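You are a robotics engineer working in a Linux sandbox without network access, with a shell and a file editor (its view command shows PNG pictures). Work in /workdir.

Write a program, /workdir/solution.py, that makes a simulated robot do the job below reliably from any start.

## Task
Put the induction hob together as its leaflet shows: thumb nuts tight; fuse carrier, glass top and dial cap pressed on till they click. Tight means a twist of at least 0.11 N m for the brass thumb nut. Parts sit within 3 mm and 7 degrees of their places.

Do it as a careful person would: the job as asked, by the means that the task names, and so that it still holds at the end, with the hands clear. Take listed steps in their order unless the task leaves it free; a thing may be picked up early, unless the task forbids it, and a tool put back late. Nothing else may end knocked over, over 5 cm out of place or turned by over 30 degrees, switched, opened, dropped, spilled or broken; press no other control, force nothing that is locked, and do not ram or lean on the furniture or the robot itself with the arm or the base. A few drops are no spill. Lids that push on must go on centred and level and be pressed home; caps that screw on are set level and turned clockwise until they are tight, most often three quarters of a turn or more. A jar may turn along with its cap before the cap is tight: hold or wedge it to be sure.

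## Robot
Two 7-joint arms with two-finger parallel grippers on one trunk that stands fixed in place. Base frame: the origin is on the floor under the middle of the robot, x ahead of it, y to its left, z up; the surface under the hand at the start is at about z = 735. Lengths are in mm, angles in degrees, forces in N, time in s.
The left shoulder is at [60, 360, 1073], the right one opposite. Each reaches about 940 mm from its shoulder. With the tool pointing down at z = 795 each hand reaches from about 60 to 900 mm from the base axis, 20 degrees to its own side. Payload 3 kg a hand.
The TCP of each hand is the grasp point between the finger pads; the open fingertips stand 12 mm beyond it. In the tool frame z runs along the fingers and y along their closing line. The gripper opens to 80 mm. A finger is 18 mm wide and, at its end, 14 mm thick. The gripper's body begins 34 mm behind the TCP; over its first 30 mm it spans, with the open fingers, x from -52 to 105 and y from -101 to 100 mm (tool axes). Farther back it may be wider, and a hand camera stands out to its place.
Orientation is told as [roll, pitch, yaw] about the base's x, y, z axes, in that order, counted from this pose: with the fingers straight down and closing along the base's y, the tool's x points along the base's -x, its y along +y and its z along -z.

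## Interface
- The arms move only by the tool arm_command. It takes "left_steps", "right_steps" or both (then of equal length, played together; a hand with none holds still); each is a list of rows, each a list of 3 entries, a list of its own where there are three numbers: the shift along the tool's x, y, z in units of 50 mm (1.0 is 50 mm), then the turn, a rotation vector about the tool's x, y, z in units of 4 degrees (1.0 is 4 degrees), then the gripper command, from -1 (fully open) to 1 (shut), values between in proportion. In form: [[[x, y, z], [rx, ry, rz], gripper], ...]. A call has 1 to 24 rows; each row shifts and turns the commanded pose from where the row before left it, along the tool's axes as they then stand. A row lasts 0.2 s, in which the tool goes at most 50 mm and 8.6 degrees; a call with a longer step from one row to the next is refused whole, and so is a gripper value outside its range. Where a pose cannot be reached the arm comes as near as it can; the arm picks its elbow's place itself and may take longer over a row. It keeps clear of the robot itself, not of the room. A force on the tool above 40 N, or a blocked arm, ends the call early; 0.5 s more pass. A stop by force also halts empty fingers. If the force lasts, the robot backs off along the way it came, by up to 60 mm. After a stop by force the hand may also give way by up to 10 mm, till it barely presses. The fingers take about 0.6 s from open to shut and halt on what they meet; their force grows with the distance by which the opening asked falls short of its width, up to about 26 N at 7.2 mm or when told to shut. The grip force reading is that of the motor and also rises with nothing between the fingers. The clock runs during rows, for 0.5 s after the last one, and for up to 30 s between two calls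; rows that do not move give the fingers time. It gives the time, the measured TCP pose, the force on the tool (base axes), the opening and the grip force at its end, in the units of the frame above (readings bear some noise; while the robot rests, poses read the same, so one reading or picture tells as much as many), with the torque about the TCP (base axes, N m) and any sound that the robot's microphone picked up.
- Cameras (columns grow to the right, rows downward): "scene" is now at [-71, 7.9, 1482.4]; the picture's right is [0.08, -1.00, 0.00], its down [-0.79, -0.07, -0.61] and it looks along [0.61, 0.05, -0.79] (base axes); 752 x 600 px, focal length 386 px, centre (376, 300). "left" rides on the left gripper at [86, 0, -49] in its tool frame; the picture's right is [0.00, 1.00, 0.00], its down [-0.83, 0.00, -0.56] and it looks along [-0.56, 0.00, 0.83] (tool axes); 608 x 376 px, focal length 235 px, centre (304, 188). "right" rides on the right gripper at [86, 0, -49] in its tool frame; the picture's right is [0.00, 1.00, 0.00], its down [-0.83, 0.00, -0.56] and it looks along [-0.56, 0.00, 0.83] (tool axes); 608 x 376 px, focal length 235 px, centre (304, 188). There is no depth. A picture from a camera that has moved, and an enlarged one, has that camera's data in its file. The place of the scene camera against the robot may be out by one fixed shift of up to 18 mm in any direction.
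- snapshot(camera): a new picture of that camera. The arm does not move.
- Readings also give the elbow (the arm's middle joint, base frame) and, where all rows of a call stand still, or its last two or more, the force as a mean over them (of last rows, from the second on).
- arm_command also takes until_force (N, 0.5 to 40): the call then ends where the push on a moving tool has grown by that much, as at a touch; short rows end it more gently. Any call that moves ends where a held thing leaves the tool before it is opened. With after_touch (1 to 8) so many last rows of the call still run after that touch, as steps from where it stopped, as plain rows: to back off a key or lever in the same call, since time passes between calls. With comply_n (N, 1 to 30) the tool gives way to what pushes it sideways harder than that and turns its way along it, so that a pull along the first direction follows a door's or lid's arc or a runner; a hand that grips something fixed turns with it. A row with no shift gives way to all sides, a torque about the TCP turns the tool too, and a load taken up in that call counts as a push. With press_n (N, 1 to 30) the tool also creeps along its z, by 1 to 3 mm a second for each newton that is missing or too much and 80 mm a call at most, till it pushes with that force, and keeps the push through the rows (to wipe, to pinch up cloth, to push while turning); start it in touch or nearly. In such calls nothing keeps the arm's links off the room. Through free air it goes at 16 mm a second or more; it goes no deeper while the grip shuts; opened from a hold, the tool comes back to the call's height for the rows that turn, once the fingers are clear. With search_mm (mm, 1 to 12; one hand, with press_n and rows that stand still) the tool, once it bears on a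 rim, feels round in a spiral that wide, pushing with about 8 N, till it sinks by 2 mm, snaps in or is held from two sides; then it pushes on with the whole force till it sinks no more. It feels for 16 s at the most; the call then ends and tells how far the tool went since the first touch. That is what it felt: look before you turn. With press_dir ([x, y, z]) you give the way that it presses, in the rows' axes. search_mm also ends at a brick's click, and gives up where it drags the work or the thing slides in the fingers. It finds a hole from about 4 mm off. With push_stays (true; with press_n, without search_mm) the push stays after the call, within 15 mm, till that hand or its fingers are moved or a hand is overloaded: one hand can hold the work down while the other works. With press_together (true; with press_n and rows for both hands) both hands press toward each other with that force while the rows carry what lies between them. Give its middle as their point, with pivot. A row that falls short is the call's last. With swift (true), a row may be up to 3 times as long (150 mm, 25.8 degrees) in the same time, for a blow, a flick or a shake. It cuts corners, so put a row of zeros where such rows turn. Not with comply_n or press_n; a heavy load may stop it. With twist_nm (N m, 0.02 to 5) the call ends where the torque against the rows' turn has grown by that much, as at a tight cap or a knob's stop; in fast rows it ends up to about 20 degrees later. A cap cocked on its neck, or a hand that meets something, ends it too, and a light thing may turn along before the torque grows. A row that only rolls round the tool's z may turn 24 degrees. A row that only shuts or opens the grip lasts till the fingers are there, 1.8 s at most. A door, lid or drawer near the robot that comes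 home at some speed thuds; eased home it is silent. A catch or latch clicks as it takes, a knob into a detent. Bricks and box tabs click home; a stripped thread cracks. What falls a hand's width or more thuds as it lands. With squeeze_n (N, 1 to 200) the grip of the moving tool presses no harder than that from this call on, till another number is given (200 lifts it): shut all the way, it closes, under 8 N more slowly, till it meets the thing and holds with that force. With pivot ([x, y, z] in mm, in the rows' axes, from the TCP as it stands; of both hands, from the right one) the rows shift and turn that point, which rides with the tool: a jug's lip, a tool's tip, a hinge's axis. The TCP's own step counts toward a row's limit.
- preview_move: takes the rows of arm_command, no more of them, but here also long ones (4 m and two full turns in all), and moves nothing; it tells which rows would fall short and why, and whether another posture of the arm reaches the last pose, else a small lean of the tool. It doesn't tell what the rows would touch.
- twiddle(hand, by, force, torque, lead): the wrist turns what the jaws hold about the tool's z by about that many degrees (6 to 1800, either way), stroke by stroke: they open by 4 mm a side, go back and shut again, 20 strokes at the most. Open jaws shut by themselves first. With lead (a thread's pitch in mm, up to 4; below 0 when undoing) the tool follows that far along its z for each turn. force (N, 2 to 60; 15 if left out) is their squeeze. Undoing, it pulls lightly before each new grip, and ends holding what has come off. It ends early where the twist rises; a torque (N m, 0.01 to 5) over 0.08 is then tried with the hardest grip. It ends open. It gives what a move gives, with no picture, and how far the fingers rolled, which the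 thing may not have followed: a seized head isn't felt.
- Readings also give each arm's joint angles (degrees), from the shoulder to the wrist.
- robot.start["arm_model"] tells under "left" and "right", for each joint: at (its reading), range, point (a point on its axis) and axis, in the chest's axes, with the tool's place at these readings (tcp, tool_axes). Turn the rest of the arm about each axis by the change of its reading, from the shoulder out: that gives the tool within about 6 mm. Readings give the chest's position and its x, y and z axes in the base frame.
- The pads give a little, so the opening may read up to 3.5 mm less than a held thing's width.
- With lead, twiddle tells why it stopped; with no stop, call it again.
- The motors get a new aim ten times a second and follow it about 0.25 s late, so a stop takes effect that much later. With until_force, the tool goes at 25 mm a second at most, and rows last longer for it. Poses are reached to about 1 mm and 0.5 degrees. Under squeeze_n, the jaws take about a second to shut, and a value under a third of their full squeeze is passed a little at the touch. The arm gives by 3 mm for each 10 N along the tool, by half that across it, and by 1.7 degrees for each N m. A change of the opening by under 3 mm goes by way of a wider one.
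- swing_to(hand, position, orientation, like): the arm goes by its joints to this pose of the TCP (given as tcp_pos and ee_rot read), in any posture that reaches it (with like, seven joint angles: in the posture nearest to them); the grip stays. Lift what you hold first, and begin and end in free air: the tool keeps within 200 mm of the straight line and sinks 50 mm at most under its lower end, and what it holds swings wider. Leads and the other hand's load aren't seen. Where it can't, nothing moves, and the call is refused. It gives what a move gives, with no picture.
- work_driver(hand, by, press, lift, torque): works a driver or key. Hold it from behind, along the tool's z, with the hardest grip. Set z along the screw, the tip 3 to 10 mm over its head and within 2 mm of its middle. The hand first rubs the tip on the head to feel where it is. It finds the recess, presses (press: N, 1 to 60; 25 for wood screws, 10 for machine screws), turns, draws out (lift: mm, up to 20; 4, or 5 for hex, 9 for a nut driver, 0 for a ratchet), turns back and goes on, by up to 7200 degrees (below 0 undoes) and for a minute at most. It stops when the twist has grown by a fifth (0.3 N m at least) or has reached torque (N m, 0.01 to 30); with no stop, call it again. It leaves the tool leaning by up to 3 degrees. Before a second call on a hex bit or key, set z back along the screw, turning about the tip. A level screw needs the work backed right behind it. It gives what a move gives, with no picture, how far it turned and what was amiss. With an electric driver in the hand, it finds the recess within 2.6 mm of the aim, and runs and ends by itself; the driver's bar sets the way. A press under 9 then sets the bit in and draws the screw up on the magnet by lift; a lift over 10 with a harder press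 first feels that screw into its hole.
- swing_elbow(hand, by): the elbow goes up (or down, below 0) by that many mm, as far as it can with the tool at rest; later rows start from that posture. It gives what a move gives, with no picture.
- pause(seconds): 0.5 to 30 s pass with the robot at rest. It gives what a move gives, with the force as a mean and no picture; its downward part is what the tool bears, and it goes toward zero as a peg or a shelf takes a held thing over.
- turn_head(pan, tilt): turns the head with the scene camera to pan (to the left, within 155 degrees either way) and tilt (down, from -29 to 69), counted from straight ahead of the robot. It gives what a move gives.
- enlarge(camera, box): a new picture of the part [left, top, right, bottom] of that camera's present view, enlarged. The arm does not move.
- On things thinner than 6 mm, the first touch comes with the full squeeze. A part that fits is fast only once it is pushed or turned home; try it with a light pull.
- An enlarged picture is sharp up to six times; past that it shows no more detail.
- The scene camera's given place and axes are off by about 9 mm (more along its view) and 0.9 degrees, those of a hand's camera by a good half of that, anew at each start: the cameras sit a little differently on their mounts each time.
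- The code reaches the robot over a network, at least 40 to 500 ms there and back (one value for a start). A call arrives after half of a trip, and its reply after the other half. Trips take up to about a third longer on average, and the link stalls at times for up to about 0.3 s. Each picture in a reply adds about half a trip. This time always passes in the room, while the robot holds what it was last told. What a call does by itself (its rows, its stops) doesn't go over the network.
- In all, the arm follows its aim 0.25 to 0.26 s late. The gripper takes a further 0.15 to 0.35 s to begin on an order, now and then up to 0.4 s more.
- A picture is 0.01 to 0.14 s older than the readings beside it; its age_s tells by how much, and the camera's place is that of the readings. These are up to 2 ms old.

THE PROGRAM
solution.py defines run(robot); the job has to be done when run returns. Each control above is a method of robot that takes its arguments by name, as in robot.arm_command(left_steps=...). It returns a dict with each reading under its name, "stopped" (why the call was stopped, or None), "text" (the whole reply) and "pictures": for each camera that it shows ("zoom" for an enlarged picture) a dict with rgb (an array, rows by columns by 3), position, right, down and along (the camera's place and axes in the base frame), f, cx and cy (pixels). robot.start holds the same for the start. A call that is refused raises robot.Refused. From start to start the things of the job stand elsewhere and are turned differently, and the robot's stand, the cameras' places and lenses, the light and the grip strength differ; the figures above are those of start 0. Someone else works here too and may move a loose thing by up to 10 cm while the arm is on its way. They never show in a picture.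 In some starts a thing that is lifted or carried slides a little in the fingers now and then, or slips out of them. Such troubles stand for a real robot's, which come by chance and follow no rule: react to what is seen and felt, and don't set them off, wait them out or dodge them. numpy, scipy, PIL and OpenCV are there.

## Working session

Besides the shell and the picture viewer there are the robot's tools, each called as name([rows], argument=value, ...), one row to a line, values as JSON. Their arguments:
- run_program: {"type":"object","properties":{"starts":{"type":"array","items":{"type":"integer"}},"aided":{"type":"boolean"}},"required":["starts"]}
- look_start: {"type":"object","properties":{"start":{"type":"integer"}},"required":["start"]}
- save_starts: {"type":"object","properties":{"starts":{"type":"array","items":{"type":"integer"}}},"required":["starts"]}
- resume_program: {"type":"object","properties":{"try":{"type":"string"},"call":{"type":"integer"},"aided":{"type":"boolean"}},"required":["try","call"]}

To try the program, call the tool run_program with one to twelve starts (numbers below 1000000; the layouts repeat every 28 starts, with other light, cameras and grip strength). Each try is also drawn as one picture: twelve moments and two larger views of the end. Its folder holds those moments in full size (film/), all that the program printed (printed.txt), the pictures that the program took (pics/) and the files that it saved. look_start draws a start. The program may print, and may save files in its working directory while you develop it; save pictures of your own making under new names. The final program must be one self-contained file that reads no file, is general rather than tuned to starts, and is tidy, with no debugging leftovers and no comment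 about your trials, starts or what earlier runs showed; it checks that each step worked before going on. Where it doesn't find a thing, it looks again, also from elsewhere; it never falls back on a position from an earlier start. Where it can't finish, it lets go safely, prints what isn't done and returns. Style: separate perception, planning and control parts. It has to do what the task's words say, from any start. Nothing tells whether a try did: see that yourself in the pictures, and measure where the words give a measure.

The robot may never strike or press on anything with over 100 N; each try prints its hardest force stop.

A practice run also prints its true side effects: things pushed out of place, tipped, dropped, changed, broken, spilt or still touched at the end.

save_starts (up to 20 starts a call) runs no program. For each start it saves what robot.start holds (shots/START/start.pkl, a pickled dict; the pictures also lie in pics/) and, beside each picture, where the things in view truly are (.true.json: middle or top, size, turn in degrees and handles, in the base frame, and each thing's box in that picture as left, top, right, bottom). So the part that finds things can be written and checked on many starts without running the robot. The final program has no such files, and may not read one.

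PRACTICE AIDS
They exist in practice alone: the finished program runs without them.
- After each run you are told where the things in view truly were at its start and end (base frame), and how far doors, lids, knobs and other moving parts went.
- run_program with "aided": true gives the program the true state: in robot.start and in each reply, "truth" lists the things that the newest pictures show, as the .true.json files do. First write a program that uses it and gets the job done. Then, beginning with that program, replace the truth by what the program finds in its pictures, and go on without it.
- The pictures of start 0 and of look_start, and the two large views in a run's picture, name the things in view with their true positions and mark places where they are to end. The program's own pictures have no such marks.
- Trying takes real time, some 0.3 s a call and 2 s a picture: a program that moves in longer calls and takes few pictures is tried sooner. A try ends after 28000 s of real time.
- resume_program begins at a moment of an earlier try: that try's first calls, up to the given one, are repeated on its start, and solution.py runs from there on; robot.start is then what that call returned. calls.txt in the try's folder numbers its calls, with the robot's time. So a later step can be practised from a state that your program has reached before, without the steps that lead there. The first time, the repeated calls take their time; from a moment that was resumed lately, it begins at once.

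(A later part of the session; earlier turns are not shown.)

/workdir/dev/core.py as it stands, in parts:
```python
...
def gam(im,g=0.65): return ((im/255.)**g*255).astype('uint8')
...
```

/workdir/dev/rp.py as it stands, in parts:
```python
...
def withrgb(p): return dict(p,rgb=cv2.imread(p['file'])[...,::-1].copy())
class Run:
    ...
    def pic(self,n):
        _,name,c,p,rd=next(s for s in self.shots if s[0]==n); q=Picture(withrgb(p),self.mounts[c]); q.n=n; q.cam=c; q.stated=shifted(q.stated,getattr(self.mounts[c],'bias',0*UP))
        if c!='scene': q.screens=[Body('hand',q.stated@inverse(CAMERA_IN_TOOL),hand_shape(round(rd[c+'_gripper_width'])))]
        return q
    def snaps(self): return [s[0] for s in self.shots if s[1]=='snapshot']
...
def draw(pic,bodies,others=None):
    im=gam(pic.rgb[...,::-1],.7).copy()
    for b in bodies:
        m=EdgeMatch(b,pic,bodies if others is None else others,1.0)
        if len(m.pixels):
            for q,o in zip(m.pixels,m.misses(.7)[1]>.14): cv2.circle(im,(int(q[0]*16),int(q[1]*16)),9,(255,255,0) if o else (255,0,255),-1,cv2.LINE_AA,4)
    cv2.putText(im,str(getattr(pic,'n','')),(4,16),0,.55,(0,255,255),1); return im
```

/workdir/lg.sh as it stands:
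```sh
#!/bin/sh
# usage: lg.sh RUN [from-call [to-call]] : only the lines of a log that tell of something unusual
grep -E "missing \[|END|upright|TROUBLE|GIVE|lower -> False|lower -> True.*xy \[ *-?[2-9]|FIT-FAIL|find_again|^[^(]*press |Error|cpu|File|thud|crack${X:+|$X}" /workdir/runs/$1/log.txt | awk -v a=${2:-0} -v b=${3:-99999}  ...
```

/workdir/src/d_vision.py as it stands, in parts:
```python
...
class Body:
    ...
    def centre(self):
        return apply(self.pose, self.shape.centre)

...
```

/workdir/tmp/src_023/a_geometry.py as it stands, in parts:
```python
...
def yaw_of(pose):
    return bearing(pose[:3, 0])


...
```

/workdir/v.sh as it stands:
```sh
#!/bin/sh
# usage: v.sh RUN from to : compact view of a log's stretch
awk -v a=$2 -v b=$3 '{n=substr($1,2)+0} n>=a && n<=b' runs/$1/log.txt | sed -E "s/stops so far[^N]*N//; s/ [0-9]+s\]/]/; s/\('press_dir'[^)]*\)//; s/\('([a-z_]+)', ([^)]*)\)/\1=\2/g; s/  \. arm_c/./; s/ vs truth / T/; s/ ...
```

run_program(starts=[28,31,34,35,36,37,39,41,42,44], aided=true)

```text
start 28: the program ran to its end; ended at 1894 s after 966 calls; force stops 0; side effects: none; picture: runs/024_start28/film.png
truly, at the start (base frame, mm): hob base middle [689.0, 343.0, 761.0], turned -135.0 degrees; hob fan rotor middle [759.0, -249.0, 743.0], turned 5.0 degrees; hob fan bracket middle [587.0, 443.0, 741.0], turned -133.0 degrees; air guide middle [765.0, 15.0, 748.0], turned -132.0 degrees; hob main board middle [635.0, -121.0, 746.0], turned -132.0 degrees; hob heat sink middle [634.0, 0.0, 753.0], turned -136.0 degrees; mains inlet middle [238.0, 104.0, 745.0], turned 27.0 degrees; vent grille middle [800.0, -57.0, 747.0], turned -177.0 degrees; hob coil middle [845.0, 197.0, 744.0], turned -134.0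 degrees; green key board middle [670.0, -190.0, 752.0], turned -45.0 degrees; display module middle [724.0, 55.0, 744.0], turned 133.0 degrees; red fuse carrier middle [837.0, -155.0, 744.0], turned 79.0 degrees; brass thumb nut middle [430.0, 322.0, 741.0], turned -18.0 degrees; brass thumb nut middle [455.0, 365.0, 741.0], turned 101.0 degrees; hob glass top middle [458.0, 93.0, 778.0], turned -138.0 degrees; hob dial cap middle [322.0, 223.0, 743.0], turned -46.0 degrees
truly, at the end (base frame, mm): hob base middle [714.0, -168.0, 761.0], turned -138.0 degrees; vent grille middle [784.0, -31.0, 759.0], turned 42.0 degrees; hob glass top middle [714.0, -168.0, 788.0], turned -138.0 degrees; hob dial cap middle [597.0, -218.0, 811.0], turned -153.0 degrees

start 31: the program ran to its end; ended at 2112 s after 923 calls; force stops 0; side effects: hob bracket on the floor; picture: runs/024_start31/film.png
truly, at the start (base frame, mm): hob base middle [823.0, -1.0, 761.0], turned 178.0 degrees; hob fan rotor middle [658.0, -238.0, 743.0], turned -176.0 degrees; hob fan bracket middle [841.0, 155.0, 741.0], turned 177.0 degrees; air guide middle [575.0, -387.0, 748.0], turned -6.0 degrees; hob main board middle [450.0, -277.0, 746.0], turned -179.0 degrees; hob heat sink middle [603.0, -181.0, 756.0], turned 124.0 degrees; mains inlet middle [450.0, 155.0, 745.0], turned 93.0 degrees; vent grille middle [594.0, -337.0, 747.0], turned 97.0 degrees; hob coil middle [838.0, -218.0, 744.0], turned -180.0 degrees; heat sensor middle [337.0, -229.0, 743.0], turned -89.0 degrees; green key board middle [416.0, -436.0, 752.0], turned -59.0 degrees; display module middle [338.0, -302.0, 744.0], turned 32.0 degrees; red fuse carrier middle [397.0, 164.0, 744.0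], turned -18.0 degrees; brass thumb nut middle [660.0, 141.0, 741.0], turned 82.0 degrees; brass thumb nut middle [328.0, 92.0, 741.0], turned 152.0 degrees; hob glass top middle [502.0, -20.0, 778.0], turned -180.0 degrees
truly, at the end (base frame, mm): hob base middle [500.0, -20.0, 820.0], turned -180.0 degrees; hob fan rotor middle [455.0, 14.0, 810.0], turned 94.0 degrees; hob fan bracket middle [988.0, 566.0, 6.0], turned 92.0 degrees; hob main board middle [491.0, -227.0, 746.0], turned 173.0 degrees; hob heat sink middle [621.0, 117.0, 756.0], turned 0.0 degrees; mains inlet middle [431.0, -121.0, 820.0], turned -180.0 degrees; vent grille middle [644.0, 36.0, 818.0], turned -180.0 degrees; hob coil middle [531.0, -10.0, 840.0], turned -180.0 degrees; heat sensor middle [528.0, -19.0, 848.0], turned -58.0 degrees; green key board middle [379.0, -21.0, 855.0], turned -180.0 degrees; display module middle [380.0, -51.0, 843.0], turned 1.0 degrees; red fuse carrier middle [679.0, -204.0, 744.0], turned -179.0 degrees; brass thumb nut middle [496.0, 66.0, 842.0], turned 93.0 degrees; brass thumb nut middle [620.0, -19.0, 842.0], turned -45.0 degrees; hob glass top middle [502.0, -19.0, 778.0], turned -180.0 degrees; hob dial cap middle [584.0, 148.0, 743.0], turned 135.0 degrees

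start 34: the program ran to its end; ended at 1072 s after 580 calls; force stops 1, the hardest at 40 N; side effects: none; picture: runs/024_start34/film.png
truly, at the start (base frame, mm): hob base middle [689.0, 343.0, 761.0], turned -135.0 degrees; hob fan rotor middle [725.0, 82.0, 743.0], turned -136.0 degrees; hob fan bracket middle [589.0, 457.0, 741.0], turned -140.0 degrees; air guide middle [865.0, -129.0, 748.0], turned -127.0 degrees; hob main board middle [666.0, -82.0, 746.0], turned 44.0 degrees; hob heat sink middle [691.0, -273.0, 749.0], turned 123.0 degrees; mains inlet middle [307.0, 184.0, 745.0], turned -80.0 degrees; vent grille middle [768.0, -18.0, 747.0], turned -146.0 degrees; hob coil middle [859.0, 195.0, 744.0], turned -131.0 degrees; heat sensor middle [481.0, -113.0, 743.0], turned 81.0 degrees; green key board middle [754.0, -225.0, 752.0], turned -139.0 degrees; display module middle [818.0, -96.0, 744.0], turned -92.0 degrees; red fuse carrier middle [622.0, -203.0, 744.0], turned 165.0 degrees; brass thumb nut middle [421.0, 281.0, 741.0], turned -15.0 degrees; brass thumb nut middle [266.0, 94.0, 741.0], turned -35.0 degrees; hob glass top middle [459.0, 93.0, 778.0], turned -134.0 degrees
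truly, at the end (base frame, mm): hob base middle [459.0, 91.0, 820.0], turned -134.0 degrees; hob fan rotor middle [402.0, 83.0, 810.0], turned -52.0 degrees; hob fan bracket middle [402.0, 83.0, 825.0], turned 46.0 degrees; air guide middle [512.0, 135.0, 814.0], turned -134.0 degrees; hob main board middle [543.0, 83.0, 828.0], turned -136.0 degrees; hob heat sink middle [691.0, -273.0, 749.0], turned 123.0 degrees; mains inlet middle [551.0, -177.0, 745.0], turned -121.0 degrees; vent grille middle [768.0, -18.0, 747.0], turned -146.0 degrees; hob coil middle [859.0, 195.0, 744.0], turned -131.0 degrees; heat sensor middle [481.0, -113.0, 743.0], turned 81.0 degrees; green key board middle [754.0, -225.0, 752.0], turned -139.0 degrees; display module middle [818.0, -96.0, 744.0], turned -92.0 degrees; red fuse carrier middle [748.0, 399.0, 741.0], turned -151.0 degrees; brass thumb nut middle [727.0, 573.0, 741.0], turned -121.0 degrees; brass thumb nut middle [421.0, 281.0, 741.0], turned -15.0 degrees; brass thumb nut middle [714.0, -353.0, 741.0], turned 145.0 degrees

start 35: the program ran to its end; ended at 2161 s after 957 calls; force stops 0; side effects: none; picture: runs/024_start35/film.png
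truly, at the start (base frame, mm): hob base middle [684.0, 351.0, 761.0], turned -130.0 degrees; hob fan rotor middle [733.0, 89.0, 743.0], turned -144.0 degrees; hob fan bracket middle [599.0, 511.0, 741.0], turned -138.0 degrees; air guide middle [756.0, 4.0, 748.0], turned -134.0 degrees; hob main board middle [619.0, -124.0, 746.0], turned -135.0 degrees; hob heat sink middle [844.0, -155.0, 749.0], turned -103.0 degrees; mains inlet middle [362.0, 227.0, 745.0], turned -49.0 degrees; vent grille middle [781.0, -79.0, 747.0], turned -43.0 degrees; hob coil middle [859.0, 202.0, 744.0], turned -134.0 degrees; heat sensor middle [684.0, -283.0, 743.0], turned 34.0 degrees; green key board middle [737.0, -239.0, 752.0], turned -149.0 degrees; display module middle [523.0, -182.0, 744.0], turned 152.0 degrees; red fuse carrier middle [479.0, -119.0, 744.0], turned 94.0 degrees; brass thumb nut middle [439.0, 317.0, 741.0], turned 63.0 degrees; brass thumb nut middle [482.0, 267.0, 741.0], turned 39.0 degrees; brass thumb nut middle [260.0, 162.0, 741.0], turned 10.0 degrees
truly, at the end (base frame, mm): hob base middle [702.0, -162.0, 761.0], turned -137.0 degrees; vent grille middle [769.0, -23.0, 759.0], turned 43.0 degrees; hob glass top middle [702.0, -162.0, 788.0], turned -136.0 degrees; hob dial cap middle [586.0, -214.0, 811.0], turned 5.0 degrees

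start 36: the program ran to its end; ended at 1934 s after 923 calls; force stops 0; side effects: none; picture: runs/024_start36/film.png
truly, at the start (base frame, mm): hob base middle [771.0, 421.0, 761.0], turned -133.0 degrees; hob fan rotor middle [798.0, 144.0, 743.0], turned -129.0 degrees; hob fan bracket middle [635.0, 499.0, 741.0], turned -132.0 degrees; air guide middle [845.0, 48.0, 748.0], turned 153.0 degrees; hob main board middle [733.0, -55.0, 746.0], turned -127.0 degrees; hob heat sink middle [712.0, 90.0, 753.0], turned -135.0 degrees; mains inlet middle [364.0, 215.0, 745.0], turned -7.0 degrees; vent grille middle [864.0, -52.0, 747.0], turned -74.0 degrees; hob coil middle [928.0, 263.0, 744.0], turned -134.0 degrees; green key board middle [810.0, -180.0, 752.0], turned 178.0 degrees; display module middle [668.0, 46.0, 748.0], turned -135.0 degrees; red fuse carrier middle [583.0, -63.0, 744.0], turned 134.0 degrees; brass thumb nut middle [366.0, 118.0, 741.0], turned 167.0 degrees; brass thumb nut middle [535.0, 416.0, 741.0], turned 166.0 degrees; hob glass top middle [540.0, 149.0, 778.0], turned -136.0 degrees; hob dial cap middle [469.0, 332.0, 743.0], turned -13.0 degrees
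truly, at the end (base frame, mm): hob base middle [537.0, 150.0, 820.0], turned -136.0 degrees; hob fan rotor middle [480.0, 144.0, 810.0], turned 69.0 degrees; hob fan bracket middle [480.0, 144.0, 825.0], turned 44.0 degrees; air guide middle [591.0, 192.0, 814.0], turned -136.0 degrees; hob main board middle [617.0, 140.0, 817.0], turned -136.0 degrees; hob heat sink middle [582.0, 123.0, 816.0], turned 43.0 degrees; mains inlet middle [556.0, 29.0, 820.0], turned -136.0 degrees; vent grille middle [602.0, 289.0, 818.0], turned -136.0 degrees; hob coil middle [928.0, 263.0, 744.0], turned -134.0 degrees; heat sensor middle [667.0, -165.0, 743.0], turned 92.0 degrees; green key board middle [449.0, 66.0, 855.0], turned -136.0 degrees; display module middle [470.0, 45.0, 843.0], turned -136.0 degrees; red fuse carrier middle [661.0, 152.0, 817.0], turned -135.0 degrees; brass thumb nut middle [366.0, 118.0, 741.0], turned 167.0 degrees; brass thumb nut middle [524.0, 84.0, 842.0], turned 121.0 degrees; brass thumb nut middle [623.0, 233.0, 842.0], turned -7.0 degrees

start 37: the program ran to its end; ended at 2151 s after 1008 calls; force stops 0; side effects: none; picture: runs/024_start37/film.png
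truly, at the start (base frame, mm): hob base middle [812.0, -43.0, 761.0], turned -180.0 degrees; hob fan rotor middle [661.0, -264.0, 743.0], turned 174.0 degrees; hob fan bracket middle [777.0, 109.0, 741.0], turned 179.0 degrees; air guide middle [617.0, -349.0, 748.0], turned -20.0 degrees; hob main board middle [417.0, -334.0, 746.0], turned -178.0 degrees; hob heat sink middle [514.0, -251.0, 753.0], turned 174.0 degrees; mains inlet middle [280.0, -270.0, 745.0], turned 108.0 degrees; vent grille middle [552.0, -540.0, 747.0], turned -83.0 degrees; hob coil middle [846.0, -264.0, 744.0], turned 176.0 degrees; heat sensor middle [498.0, -480.0, 743.0], turned -39.0 degrees; green key board middle [372.0, -490.0, 752.0], turned -154.0 degrees; red fuse carrier middle [573.0, -469.0, 744.0], turned 171.0 degrees; brass thumb nut middle [887.0, 131.0, 741.0], turned 100.0 degrees; brass thumb nut middle [640.0, 111.0, 741.0], turned 131.0 degrees; hob glass top middle [452.0, -70.0, 778.0], turned -180.0 degrees; hob dial cap middle [578.0, 104.0, 743.0], turned 3.0 degrees
truly, at the end (base frame, mm): hob base middle [807.0, -43.0, 761.0], turned 115.0 degrees; mains inlet middle [687.0, -23.0, 761.0], turned 115.0 degrees; red fuse carrier middle [657.0, -286.0, 741.0], turned 60.0 degrees; hob glass top middle [807.0, -43.0, 788.0], turned 116.0 degrees; hob dial cap middle [794.0, 83.0, 811.0], turned -30.0 degrees

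start 39: the program ran to its end; ended at 1665 s after 856 calls; force stops 1, the hardest at 40 N; side effects: none; picture: runs/024_start39/film.png
truly, at the start (base frame, mm): hob base middle [742.0, 313.0, 761.0], turned -136.0 degrees; hob fan rotor middle [802.0, 56.0, 743.0], turned -106.0 degrees; hob fan bracket middle [655.0, 465.0, 741.0], turned 31.0 degrees; air guide middle [801.0, -91.0, 748.0], turned -124.0 degrees; hob main board middle [668.0, -186.0, 746.0], turned -142.0 degrees; hob heat sink middle [877.0, -114.0, 749.0], turned -54.0 degrees; mains inlet middle [308.0, 117.0, 745.0], turned -132.0 degrees; vent grille middle [838.0, -184.0, 747.0], turned 25.0 degrees; hob coil middle [920.0, 186.0, 744.0], turned -136.0 degrees; heat sensor middle [526.0, -204.0, 743.0], turned -165.0 degrees; green key board middle [786.0, -272.0, 752.0], turned -108.0 degrees; display module middle [684.0, -299.0, 744.0], turned 118.0 degrees; red fuse carrier middle [546.0, -153.0, 744.0], turned -151.0 degrees; brass thumb nut middle [584.0, 398.0, 741.0], turned 86.0 degrees; brass thumb nut middle [554.0, 328.0, 741.0], turned 170.0 degrees; brass thumb nut middle [465.0, 236.0, 741.0], turned -51.0 degrees
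truly, at the end (base frame, mm): hob base middle [746.0, -202.0, 761.0], turned -139.0 degrees; vent grille middle [820.0, -66.0, 759.0], turned -139.0 degrees; hob glass top middle [746.0, -202.0, 788.0], turned -139.0 degrees; hob dial cap middle [627.0, -249.0, 811.0], turned -82.0 degrees

start 41: the program ran to its end; ended at 266 s after 135 calls; force stops 0; side effects: none; picture: runs/024_start41/film.png
truly, at the start (base frame, mm): hob base middle [787.0, -48.0, 761.0], turned -179.0 degrees; hob fan rotor middle [647.0, -299.0, 743.0], turned -148.0 degrees; hob fan bracket middle [805.0, 106.0, 741.0], turned 171.0 degrees; air guide middle [391.0, -503.0, 748.0], turned 127.0 degrees; hob main board middle [423.0, -323.0, 746.0], turned 176.0 degrees; hob heat sink middle [504.0, -236.0, 753.0], turned 179.0 degrees; mains inlet middle [427.0, 134.0, 745.0], turned 171.0 degrees; vent grille middle [528.0, -474.0, 747.0], turned 98.0 degrees; hob coil middle [825.0, -278.0, 744.0], turned 180.0 degrees; heat sensor middle [550.0, -429.0, 743.0], turned -142.0 degrees; green key board middle [429.0, -408.0, 752.0], turned -92.0 degrees; display module middle [288.0, -416.0, 744.0], turned 82.0 degrees; red fuse carrier middle [313.0, -276.0, 744.0], turned 78.0 degrees; brass thumb nut middle [706.0, 96.0, 741.0], turned -3.0 degrees; brass thumb nut middle [603.0, 23.0, 741.0], turned 112.0 degrees; brass thumb nut middle [553.0, 96.0, 741.0], turned -77.0 degrees
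truly, at the end (base frame, mm): hob base middle [787.0, -48.0, 761.0], turned -179.0 degrees; hob fan rotor middle [647.0, -299.0, 743.0], turned -148.0 degrees; hob fan bracket middle [805.0, 106.0, 741.0], turned 171.0 degrees; air guide middle [391.0, -503.0, 748.0], turned 127.0 degrees; hob main board middle [423.0, -323.0, 746.0], turned 176.0 degrees; hob heat sink middle [504.0, -236.0, 753.0], turned 179.0 degrees; mains inlet middle [427.0, 134.0, 745.0], turned 171.0 degrees; vent grille middle [528.0, -474.0, 747.0], turned 98.0 degrees; hob coil middle [825.0, -278.0, 744.0], turned 180.0 degrees; heat sensor middle [550.0, -429.0, 743.0], turned -142.0 degrees; green key board middle [429.0, -408.0, 752.0], turned -92.0 degrees; display module middle [288.0, -416.0, 744.0], turned 82.0 degrees; red fuse carrier middle [313.0, -276.0, 744.0], turned 78.0 degrees; brass thumb nut middle [603.0, 23.0, 741.0], turned 112.0 degrees; brass thumb nut middle [553.0, 96.0, 741.0], turned -77.0 degrees; hob glass top middle [340.0, -37.0, 778.0], turned 166.0 degrees

start 42: the program ran to its end; ended at 2121 s after 1177 calls; force stops 0; side effects: none; picture: runs/024_start42/film.png
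truly, at the start (base frame, mm): hob base middle [761.0, 405.0, 761.0], turned -134.0 degrees; hob fan rotor middle [768.0, 118.0, 743.0], turned -131.0 degrees; hob fan bracket middle [641.0, 497.0, 741.0], turned -137.0 degrees; air guide middle [858.0, -128.0, 748.0], turned 95.0 degrees; hob main board middle [677.0, -71.0, 746.0], turned -136.0 degrees; hob heat sink middle [656.0, 36.0, 753.0], turned -137.0 degrees; mains inlet middle [562.0, 437.0, 745.0], turned -51.0 degrees; vent grille middle [830.0, -32.0, 747.0], turned 85.0 degrees; hob coil middle [888.0, 226.0, 744.0], turned -135.0 degrees; heat sensor middle [507.0, -93.0, 743.0], turned -69.0 degrees; green key board middle [730.0, -239.0, 752.0], turned -99.0 degrees; display module middle [629.0, -182.0, 744.0], turned -40.0 degrees; red fuse carrier middle [576.0, -168.0, 744.0], turned 2.0 degrees; brass thumb nut middle [517.0, 328.0, 741.0], turned -164.0 degrees; brass thumb nut middle [367.0, 202.0, 741.0], turned 95.0 degrees; hob glass top middle [511.0, 129.0, 778.0], turned -135.0 degrees
truly, at the end (base frame, mm): hob base middle [726.0, -123.0, 761.0], turned -135.0 degrees; vent grille middle [789.0, 19.0, 759.0], turned -135.0 degrees; hob coil middle [702.0, 303.0, 744.0], turned -130.0 degrees; heat sensor middle [749.0, 478.0, 743.0], turned 22.0 degrees; hob glass top middle [726.0, -123.0, 788.0], turned -135.0 degrees; hob dial cap middle [612.0, -179.0, 811.0], turned 175.0 degrees

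start 44: the program ran to its end; ended at 2266 s after 1011 calls; force stops 0; side effects: none; picture: runs/024_start44/film.png
truly, at the start (base frame, mm): hob base middle [757.0, 343.0, 761.0], turned -131.0 degrees; hob fan rotor middle [772.0, 40.0, 743.0], turned -137.0 degrees; hob fan bracket middle [626.0, 432.0, 741.0], turned 42.0 degrees; air guide middle [919.0, -156.0, 748.0], turned -41.0 degrees; hob main board middle [660.0, -149.0, 746.0], turned -131.0 degrees; hob heat sink middle [677.0, -16.0, 753.0], turned -135.0 degrees; mains inlet middle [315.0, 47.0, 745.0], turned -154.0 degrees; vent grille middle [841.0, -119.0, 747.0], turned -51.0 degrees; hob coil middle [888.0, 155.0, 744.0], turned -135.0 degrees; heat sensor middle [784.0, -79.0, 743.0], turned 107.0 degrees; green key board middle [706.0, -307.0, 752.0], turned -154.0 degrees; display module middle [557.0, -133.0, 743.0], turned -136.0 degrees; red fuse carrier middle [765.0, -156.0, 744.0], turned 155.0 degrees; brass thumb nut middle [402.0, 165.0, 741.0], turned 113.0 degrees; brass thumb nut middle [529.0, 229.0, 741.0], turned 135.0 degrees; brass thumb nut middle [411.0, 215.0, 741.0], turned 150.0 degrees
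truly, at the end (base frame, mm): hob base middle [719.0, -243.0, 761.0], turned -43.0 degrees; air guide middle [919.0, -156.0, 748.0], turned -41.0 degrees; vent grille middle [576.0, -185.0, 759.0], turned 137.0 degrees; heat sensor middle [756.0, 297.0, 743.0], turned -59.0 degrees; hob glass top middle [719.0, -243.0, 788.0], turned -43.0 degrees; hob dial cap middle [780.0, -356.0, 811.0], turned 108.0 degrees
```

```bash
cd /workdir; for s in 28 35 39; do echo "== $s"; ./lg.sh 024_start$s; done
```

```text
== 28
[105] missing ['sensor', 'nut'] table 734.9835574119044 734.9222576369616 ['-2.5 4.3 -4.9 -0.1 0.0 0.2', '3.5 -0.9 -13.2 -0.0
[280]   FIT-FAIL guide 0.09/0.03 d -2.5 2.7 -0.0 0.0 0.0 -5.3
[280] TROUBLE the guide is not where it was @ mount seat fetch take confirm
[281] find_again guide [765.  15. 748.]
[283] find_again -> 824.5 48.9 735.0 0.0 0.0 -128.2 T[ 0.5 -0.1  0.5] yaw -0.2
[313] lower -> True 1.2 of 9.5 xy [2.1 0.2]
[385] press bracket 7
[542] lower -> True 0.9 of 32 xy [-2.7  0.5]
[834] press display 7
[966] END undone []
[966] cpu 163.32969148900003
== 35
[100] missing ['nut'] table 735.0037314204457 734.9233433099748 ['2.2 2.0 -0.5 -0.4 0.4 0.1', '1.3 -1.1 -2.5 -0.1 -0.1 -0.2']
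[196] TROUBLE the base is not where it was @ set_down bring travel play check_load
[197] find_again base [643. 271. 838.]
[200] find_again -> 678.5 349.3 735.0 0.0 0.0 -132.6 T[-0.5  0.3  0. ] yaw 0.4
[247] lower -> False 1.1 of 9.5 xy [-5.   0.9]
[256] lower -> False 1.2 of 9.5 xy [-2.9 -1.8]
[267] lower -> False 1.3 of 9.5 xy [ 0.4 -0.8]
[282] press guide 7
[475] press sink 7
[564]   . arm_c l z 886.0 F [0.0, -0.5, 0.7] w 0.0 stopped in row 15 (left hand): the held thing left the tool; the commanded
[564] TROUBLE the coil is not where it was @ seat bring travel play check_load
[565] find_again coil [682. 142. 871.]
[568] find_again -> 761.2 148.7 735.0 0.0 0.0 -133.9 T[-0.8  0.7 -0.5] yaw 0.1
[629] press sensor 7
[785] press key board 7
[821] lower -> False 1.3 of 5.8 xy [1.9 0. ]
[957] END undone []
[957] cpu 164.554061789
== 39
[67] missing [] table 734.9994881348832 734.9531364677523 ['-1.2 -1.0 -9.6 -0.1 0.5 0.2', '-0.3 -1.7 9.4 0.5 -0.1 0.3'] cpu 3
[154]   FIT-FAIL bracket 0.07 d 2.5 17.3 -0.0 0.0 0.0 6.3
[154] TROUBLE the bracket is not where it was @ mount seat fetch take confirm
[155] find_again bracket [655. 465. 741.]
[157] find_again -> 664.0 410.1 735.0 0.0 0.0 14.7 T[0.  0.1 0.1] yaw -0.3
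[424] TROUBLE the coil is not where it was @ seat bring travel play check_load
[425] find_again coil [694. 189. 879.]
[428] find_again -> 707.6 213.9 735.0 0.0 0.0 55.6 T[-1.  -0.1 -0.5] yaw -0.4
[768] TROUBLE the glass is not where it was @ close put_on lower carry
[774] press glass 29
[774] TROUBLE the glass can't be pressed @ close press
[856] END undone []
[856] cpu 162.778354735
```

```bash
cd /workdir; for s in 41 34 36 42 44; do echo "== $s"; ./lg.sh 024_start$s | grep -v "^.*cpu [0-9.]*$"; done
```

```text
== 41
[95] missing ['nut'] table 735.0179334828146 734.9594699237955 ['-3.4 4.8 10.3 0.1 -0.4 0.3', '1.6 -3.0 1.5 -0.1 -0.1 0.1'] c
[131] TROUBLE the hands can't hold the glass on its way @ clear_round_glass shift_glass lay take
[132] TROUBLE the hands can't hold the glass on its way @ clear_round_glass shift_glass lay take
[133] TROUBLE the hands can't hold the glass on its way @ clear_round_glass shift_glass lay take
[133] GIVE UP g ()
[133] TROUBLE the hands can't hold the glass on its way @ clear_round_glass shift_glass lay take
[133] TROUBLE the hands can't hold the glass on its way @ clear_round_glass shift_glass lay take
[133] TROUBLE the hands can't hold the glass on its way @ clear_round_glass shift_glass lay take
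[133] GIVE UP g ()
[135] END undone ['guide', 'rotor', 'bracket', 'main board', 'fuse', 'sink', 'grille', 'inlet', 'coil', 'sensor', 'nut', 'nut
== 34
[113] missing ['nut'] table 735.0081525135489 734.9338110474714 ['3.7 -0.0 -1.8 -0.0 0.0 -0.3', '0.5 -3.6 9.5 -0.2 -0.6 -0.1'
[261] TROUBLE the base is not where it was @ raise_base fetch take grasp
[262] find_again base [689. 343. 761.]
[265] find_again -> 689.5 341.9 735.0 0.0 0.0 -136.2 T[-0.5 -0.1  0. ] yaw -0.2
[327] TROUBLE the rotor is not where it was @ seat fetch take grasp
[328] find_again rotor [726.  83. 743.]
[338] find_again -> 680.8 166.1 735.0 0.0 0.0 20.0 T[0.8 0.4 0. ] yaw -0.2
[405] press bracket 7
[468] TROUBLE the fuse has slid in the fingers @ mount seat line_up
[508]   FIT-FAIL fuse 0.46 d -0.8 7.5 0.1 0.0 -0.0 -9.7
[508] TROUBLE the fuse is not where it was @ fetch put_aside set_down confirm
[509] find_again fuse [750. 394. 745.]
[511] find_again -> 750.9 391.2 741.0 -90.0 -0.0 29.3 T[ 0.2 -0.5  0. ] yaw -0.7 tilt 90
[511] set_upright fuse 750.9 391.2 741.0 -90.0 -0.0 29.3
[566] TROUBLE the fuse has slid in the fingers @ mount seat lower line_up
[566] GIVE UP g fuse
[580]   FIT-FAIL fuse 0.47 d -0.1 -9.1 0.0 -0.0 0.0 -1.2
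[580] TROUBLE the fuse is not where it was @ empty_hands put_aside set_down confirm
  File "solution.py", line 3028, in run
    step=job.next_step(); log('GIVE UP',step[0].__name__,step[1:] and step[1].kind); job.back_off(); job.empty_hands()
  File "solution.py", line 2766, in empty_hands
  File "solution.py", line 2340, in put_aside
  File "solution.py", line 2979, in g
  File "solution.py", line 2432, in set_down
  File "solution.py", line 2216, in confirm
== 36
[95] missing ['sensor', 'nut', 'nut'] table 735.0348252514624 734.9907640591031 ['0.8 -1.1 13.4 0.2 -0.0 -0.3', '-1.9 -4.6 0.
[627] press inlet 7
[643] TROUBLE the left hand does not get to its goal @ put_aside take grasp feel fail
[644] TROUBLE there is no free place for the coil @ mount seat fetch put_aside
[645] TROUBLE there is no free place for the coil @ mount seat fetch put_aside
[645] GIVE UP g coil
[646] TROUBLE there is no free place for the sensor @ mount seat fetch put_aside
[647] TROUBLE there is no free place for the sensor @ mount seat fetch put_aside
[647] TROUBLE there is no free place for the sensor @ mount seat fetch put_aside
[647] GIVE UP g sensor
[767] TROUBLE the nut has not been found @ mount part_for
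[815] TROUBLE the nut has not been found @ mount part_for
[859] TROUBLE the nut has not been found @ mount part_for
[859] GIVE UP g nut
[921] TROUBLE there is no place on the table for the base @ _run_code lower_base
[922] TROUBLE there is no place on the table for the base @ _run_code lower_base
[922] TROUBLE there is no place on the table for the base @ _run_code lower_base
[922] GIVE UP g ()
[923] END undone ['coil', 'sensor', 'nut', 'glass', 'cap']
== 42
[100] missing ['nut'] table 735.0636746520686 734.9737227735219 ['1.6 -4.5 9.5 0.2 0.1 0.7', '5.5 -0.9 6.9 0.7 -0.3 -0.4'] cp
[467] TROUBLE the sink is not where it was @ seat bring travel play check_load
[468] find_again sink [742. 386. 869.]
[470] find_again -> 778.7 354.6 763.1 180.0 0.0 24.1 T[-0.3 -0.4  0.1] yaw 0.1 tilt 180
[470] set_upright sink 778.7 354.6 763.1 180.0 0.0 24.1
[494] set_upright sink 750.4 428.2 751.7 -90.0 0.1 179.9
[528]   . arm_c l z 890.2 F [-0.2, -1.2, 0.6] w 0.0 stopped in row 15 (left hand): the held thing left the tool; the commande
[528] TROUBLE the sink is not where it was @ seat bring travel play check_load
[529] find_again sink [684. 255. 871.]
[531] find_again -> 699.1 356.4 752.1 -90.0 0.0 160.6 T[0.4 0.2 0.1] yaw 0.6 tilt 90
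[531] set_upright sink 699.1 356.4 752.1 -90.0 0.0 160.6
[665]   FIT-FAIL base 0.00 d 0.7 0.9 0.0 0.0 -0.0 -0.8
[665]   FIT-FAIL base 0.00/0.00/..5../0.00 d 0.9 0.8 0.0 0.0 0.0 -0.9
[665] TROUBLE the base is not where it was @ mount seat line_up see_parent follow
[667]   . arm_c l z 873.2 F [0.9, 0.9, -0.5] w 0.4 stopped in row 16 (left hand): the held thing left the tool; the commanded
[667] TROUBLE the coil is not where it was @ set_down bring travel play check_load
[668] find_again coil [702. 311. 859.]
[671] find_again -> 708.0 294.2 735.1 0.0 0.0 -130.5 T[ 0.5 -0.1 -0.4] yaw -0.5
[671] find_again base [511. 128. 820.]
[718] TROUBLE the base is not to be found @ _run_code find_again
[718] GIVE UP g coil
[736]   FIT-FAIL base 0.00 d 0.0 0.0 0.0 0.0 0.0 0.0
[736]   FIT-FAIL base 0.00/0.00/..5../0.00 d 0.0 0.0 0.0 0.0 0.0 0.0
[736] TROUBLE the base is not where it was @ mount seat line_up see_parent follow
[749] find_again base [511. 128. 820.]
[795] TROUBLE the base is not to be found @ _run_code find_again
[795] find_again base [511. 128. 820.]
[853] TROUBLE the base is not to be found @ _run_code find_again
[853] GIVE UP g sensor
[1177] END undone ['coil', 'sensor']
== 44
[282] TROUBLE there is no free place for the guide @ mount seat fetch put_aside
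[283] TROUBLE there is no free place for the guide @ mount seat fetch put_aside
[283] TROUBLE there is no free place for the guide @ mount seat fetch put_aside
[283] GIVE UP g guide
[555] lower -> False -0.4 of 14 xy [0.8 5.4]
[567] press coil 7
[577] TROUBLE the coil does not sit right @ _run_code mount
[615] TROUBLE the sensor is not where it was @ seat bring travel play check_load
[616] find_again sensor [560.  57. 874.]
[619] find_again -> 572.3 56.0 840.2 -0.0 -0.0 0.0 T[-2.7  1.  -0.3] yaw 0.0 tilt 61
[627] TROUBLE the sensor is not where it was @ seat fetch take grasp
[628] find_again sensor [573.  57. 849.]
[630] find_again -> 582.6 54.3 845.3 60.2 0.0 -90.0 T[-0.8  0.3  0.5] yaw 0.0 tilt 61
[630] set_upright sensor 582.6 54.3 845.3 60.2 0.0 -90.0
[649] TROUBLE the left hand does not get to its goal @ set_upright set_down feel fail
[649] GIVE UP g sensor
[834] press key board 7
[879] press display 7
[1011] END undone ['guide', 'sensor']
```

```bash
cd /workdir; for s in 31 37; do echo "== $s"; ./lg.sh 024_start$s | grep -v "^.*cpu [0-9.]*$"; done
```

```text
== 31
[81] missing ['sink', 'nut'] table 735.0258388062781 734.9622326012794 ['-0.3 -0.1 7.9 0.2 0.5 0.2', '0.2 -0.3 -3.3 0.3 0.1 -
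[293]   . arm_c r z 873.2 F [-0.3, -0.5, 0.2] w 42.0  heard: thud
[296]   FIT-FAIL rotor 0.26 d -2.9 -6.7 0.0 0.0 -0.0 2.6
[296] TROUBLE the rotor is not where it was @ mount seat fetch take confirm
[297] find_again rotor [ 733. -284.  743.]
[300] find_again -> 731.9 -295.3 735.0 0.0 0.0 37.6 T[0.7 1.3 0. ] yaw -0.1
[338]   FIT-FAIL bracket 0.00 d -3.3 -5.9 -0.0 0.0 -0.0 1.4
[338] TROUBLE the bracket is not where it was @ mount seat fetch take confirm
[339] find_again bracket [841. 155. 741.]
[386] TROUBLE the bracket is not to be found @ _run_code find_again
[387] find_again bracket [841. 155. 741.]
[438] TROUBLE the bracket is not to be found @ _run_code find_again
[438] GIVE UP g bracket
[446] TROUBLE the left hand met something beside the main board @ seat fetch take grasp fail
[450]   FIT-FAIL main board 0.09 d -0.8 1.4 -0.0 -0.0 -0.0 7.0
[450] TROUBLE the main board is not where it was @ mount seat fetch take confirm
[451] find_again main board [ 450. -285.  747.]
[454] find_again -> 490.9 -227.0 735.0 0.0 0.0 173.5 T[-0.1 -0.   0.6] yaw 0.5
[454] TROUBLE there is no free place for the main board @ mount seat fetch put_aside
[454] GIVE UP g main board
[473]   FIT-FAIL base 0.00 d 0.0 0.0 0.0 0.0 0.0 0.0
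[473]   FIT-FAIL base 0.00/0.00/..5../0.00 d 0.0 0.0 0.0 0.0 0.0 0.0
[473] TROUBLE the base is not where it was @ mount seat line_up see_parent follow
[486] find_again base [502. -19. 820.]
[533] TROUBLE the base is not to be found @ _run_code find_again
[533] find_again base [502. -19. 820.]
[576] TROUBLE the base is not to be found @ _run_code find_again
[576] GIVE UP g fuse
[591] TROUBLE the sink has not been found @ mount part_for
[592] TROUBLE there is no free place for the sink @ mount seat fetch put_aside
[593] TROUBLE there is no free place for the sink @ mount seat fetch put_aside
[593] GIVE UP g sink
[622] lower -> False -0.6 of 32 xy [-1.2  2.4]
[669] press inlet 7
[742]   FIT-FAIL nut 0.17 d -1.0 -5.2 -0.0 0.0 0.0 -0.0
[742] TROUBLE the nut is not where it was @ seat fetch put_aside take confirm
[743] find_again nut [660. 140. 741.]
[751] find_again -> 612.2 154.7 735.0 -0.0 0.0 0.0 T[ 0.2 -0.3  0. ] yaw 0.0
[751] TROUBLE there is no free place for the nut @ mount seat fetch put_aside
[752] TROUBLE there is no free place for the nut @ mount seat fetch put_aside
[752] GIVE UP g nut
[887] lower -> False 0.8 of 5.8 xy [-0.7  2.5]
[896] lower -> False 0.9 of 5.8 xy [-0.6  2.2]
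[907] lower -> False 0.7 of 5.8 xy [0.5 2.3]
[921] TROUBLE there is no free place for the cap @ lower_base put_aside
[922] TROUBLE there is no free place for the cap @ lower_base put_aside
[922] TROUBLE there is no free place for the cap @ lower_base put_aside
[922] GIVE UP g ()
[923] END undone ['bracket', 'main board', 'fuse', 'sink', 'nut', 'glass', 'cap']
== 37
[90] missing ['nut', 'display'] table 735.0931887596568 734.9827218594227 ['-3.8 -2.5 3.0 0.1 0.1 -0.4', '0.8 3.2 -3.3 -0.5 -
[448] TROUBLE the fuse has slid in the fingers @ mount seat line_up
[464]   FIT-FAIL fuse 0.45 d -1.2 -8.7 0.0 -0.0 0.0 -0.4
[464] TROUBLE the fuse is not where it was @ fetch put_aside set_down confirm
[465] find_again fuse [ 653. -282.  745.]
[467] find_again -> 664.3 -290.6 741.1 -90.0 -0.0 59.6 T[-1.   0.3  0.1] yaw -0.4 tilt 90
[467] set_upright fuse 664.3 -290.6 741.1 -90.0 -0.0 59.6
[479] TROUBLE the fuse has fallen over and can't be set upright @ mount seat fetch set_upright
[479] GIVE UP g fuse
[613]   . arm_c r z 879.3 F [0.0, 1.2, 0.8] w 0.0 stopped in row 11 (right hand): the held thing left the tool; the commanded
[613] TROUBLE the coil is not where it was @ seat bring travel play check_load
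[614] find_again coil [ 765. -186.  867.]
[620] find_again -> 834.2 -264.5 735.1 0.0 0.0 175.8 T[-0.1  0.1 -0.4] yaw -0.2
[1008] END undone ['fuse']
```

```bash
cd /workdir; N="fit |held" ./v.sh 024_start31 81 296 | grep -vE "^\[[0-9]+\] \. (l|r) z|until_force|lower ->|STATE|recognise" | head -50
```

```text
[81] missing ['sink', 'nut'] table 735.0258388062781 734.9622326012794 ['-0.3 -0.1 7.9 0.2 0.5 0.2', '0.2 -0.3 -3.3 0.3 0.1 -0.4'] cpu 40.31
[81] shift_glass 0.0
[81] clear_away nut [ 174. -112. 6.]
[86] grasp nut right lean 19 skew 0 handle 18 open 30 T[0.3 0.3 0. ] yaw -0.0
[93] set_down nut 606.7 -262.0 735.0 0.0 0.0 180.0
[107] shift_glass 62.0
[107] take PAIR glass 502.4 -20.1 763.0 -0.0 0.0 -180.0 to 440.4 -20.2 763.0 -0.0 0.0 -180.0
[115] . press_n=22.0 press_together=True l z 784.2 F [-19.0, 15.1, 6.5] w 52.1 r z 795.6 F [18.1, -10.2, -2.4] w 51.4 
[144] clear_away nut [-125. -77. 6.]
[147] grasp nut right lean 10 skew 0 handle 18 open 30 T[0.1 0.3 0. ] yaw -0.0
[154] set_down nut 548.6 -477.1 735.0 0.0 0.0 0.0
[168] shift_glass -62.0
[168] take PAIR glass 438.9 -18.9 763.0 -0.0 -0.0 179.9 to 564.1 -20.1 772.1 -0.0 3.4 -180.0
[176] . press_n=22.0 press_together=True l z 782.1 F [-17.9, 13.0, 1.9] w 52.1 r z 789.0 F [16.9, -10.3, 1.2] w 51.6 
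[209] shift_glass 0.0
[209] take PAIR glass 563.4 -17.1 771.8 -0.5 2.9 -179.5 to 502.4 -20.1 763.0 -0.0 0.0 -180.0
[217] . press_n=22.0 press_together=True l z 787.1 F [-20.9, 13.7, 1.7] w 51.8 r z 810.3 F [18.5, -11.2, 0.4] w 51.5 
[237] clear_round_glass -> ['sink']
[240] grasp base right lean 19 skew 0 handle 2.6 open 15 T[ 0.5 -0.3 0. ] yaw 0.3
[246] set_down base 501.8 -18.3 794.0 -0.0 -0.0 -179.5
[256] raise_base -> None
[261] grasp guide right lean 0 skew 0 handle 4 open 16 T[0.6 0.5 0.5] yaw -0.1
[291] error -> guide 1.2 mm 0.5 deg T[ 1. -0.3 1.8] yaw -0.5
[291] mount -> None
[296] FIT-FAIL rotor 0.26 d -2.9 -6.7 0.0 0.0 -0.0 2.6
[296] TROUBLE the rotor is not where it was @ mount seat fetch take confirm
```

View /workdir/runs/024_start31/film.png

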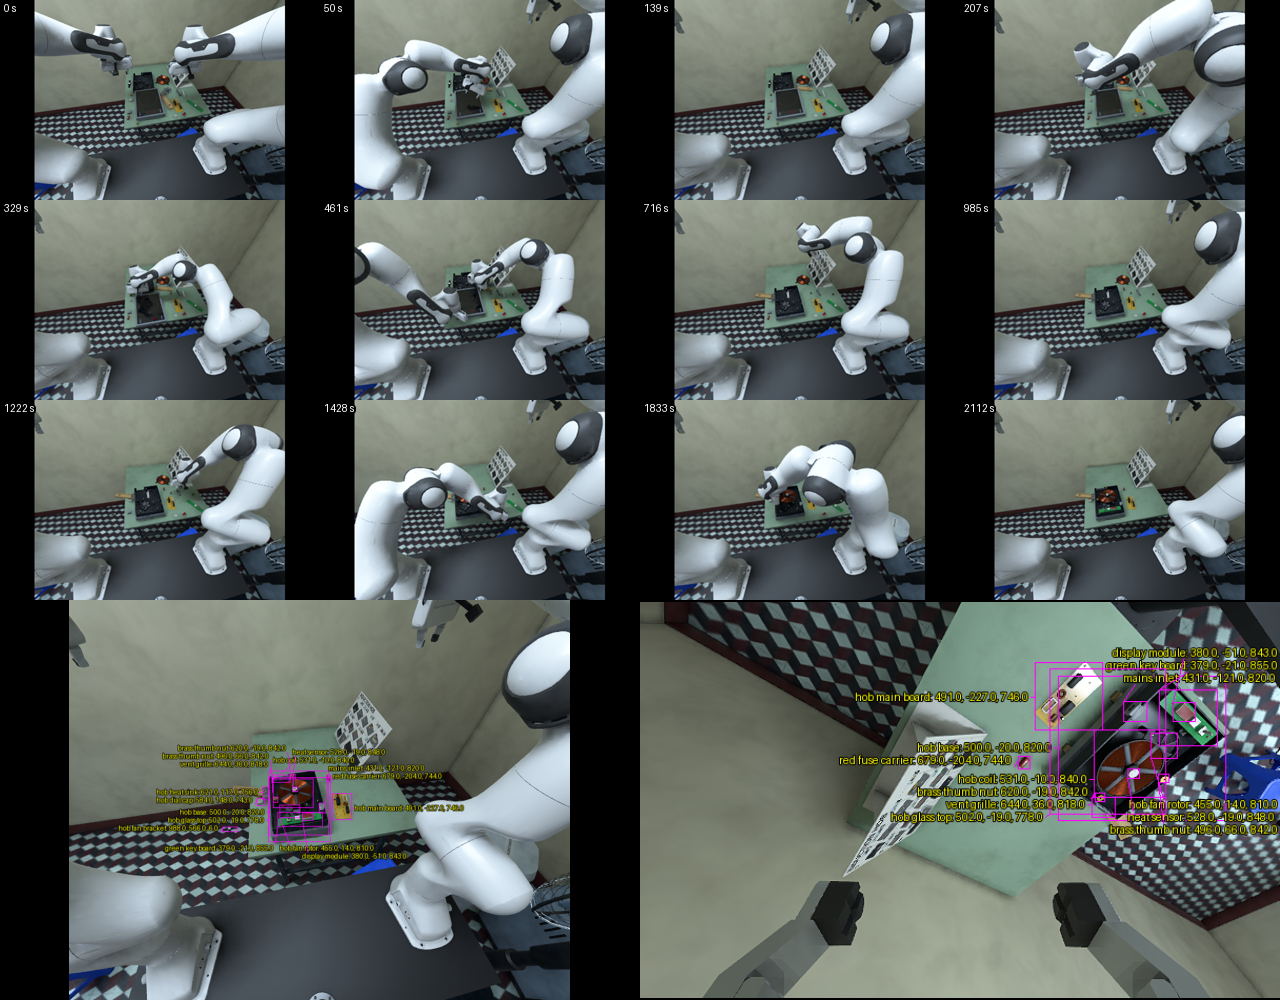

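```bash
cd /workdir; cat > tmp/a.py <<'E'
exec(open('/workdir/dev/rp.py').read())
R=Run('024_start31','s_survey.json')
print([(b.kind,b.centre.round().tolist(),round(yaw_of(b.pose))) for b in R.scene.bodies if b.kind in('rack','rotor','sink','bracket','leaflet','base','glass')])
print([(t['name'],t['centre'],t['yaw'],t['tilt']) for t in R.truth if t['name'] in('hob parts rack','hob heat sink','hob fan rotor')])
S=R.snaps(); print(S[:12],[n for n in S if 230<n<345])
ims=[gam(withrgb(R.start['pictures']['right'])['rgb'][...,::-1],.8)]
for n in (S[8],S[10],[n for n in S if n>293][0],[n for n in S if n>296][0],[n for n in S if n>339][0]):
    ims.append(draw(R.pic(n),[]))
cv2.imwrite('tmp/o.png',np.vstack([np.hstack(ims[:3]),np.hstack(ims[3:])]))
E
python3 tmp/a.py
```

```text
[('glass', [502.0, -20.0, 779.0], -180), ('base', [824.0, 0.0, 761.0], 178), ('leaflet', [881.0, -433.0, 867.0], -180), ('bracket', [841.0, 155.0, 741.0], 177), ('rotor', [733.0, -284.0, 743.0], 9)]
[('hob fan rotor', [658.0, -238.0, 743.0], -176.0, 0), ('hob heat sink', [605.0, -181.0, 756.0], 124.0, 3), ('hob heat sink', [608.0, -180.0, 756.0], 124.0, 3), ('hob heat sink', [613.0, -179.0, 756.0], 125.0, 4), ('hob heat sink', [614.0, -179.0, 756.0], 125.0, 4), ('hob heat sink', [635.0, -170.0, 756.0], 128.0, 5), ('hob heat sink', [653.0, -170.0, 756.0], 129.0, 5), ('hob heat sink', [656.0, -170.0, 756.0], 129.0, 5), ('hob heat sink', [684.0, -153.0, 756.0], 138.0, 5), ('hob heat sink', [686.0, -151.0, 756.0], 140.0, 5), ('hob fan rotor', [680.0, -254.0, 743.0], -169.0, 0), ('hob heat sink', [698.0, -126.0, 756.0], 166.0, 5), ('hob fan rotor', [701.0, -265.0, 743.0], -170.0, 0), ('hob heat sink', [696.0, -121.0, 756.0], 179.0, 6), ('hob fan rotor', [702.0, -265.0, 743.0], -171.0, 0), ('hob fan rotor',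 [711.0, -268.0, 743.0], -173.0, 0), ('hob heat sink', [705.0, -122.0, 756.0], 179.0, 6), ('hob heat sink', [706.0, -122.0, 756.0], 179.0, 6), ('hob fan rotor', [727.0, -274.0, 744.0], -154.0, 2), ('hob heat sink', [727.0, -122.0, 756.0], 177.0, 5), ('hob fan rotor', [730.0, -279.0, 744.0], -148.0, 3), ('hob heat sink', [733.0, -122.0, 756.0], 178.0, 6), ('hob fan rotor', [731.0, -281.0, 744.0], -148.0, 3), ('hob heat sink', [733.0, -123.0, 756.0], 178.0, 6), ('hob fan rotor', [732.0, -284.0, 744.0], -145.0, 3)]
[1, 3, 7, 9, 12, 14, 17, 19, 21, 23, 25, 30] [236, 237, 240, 246, 248, 256, 260, 267, 273, 278, 290, 295, 300, 303, 310, 316, 321, 333, 337, 341, 343]
```

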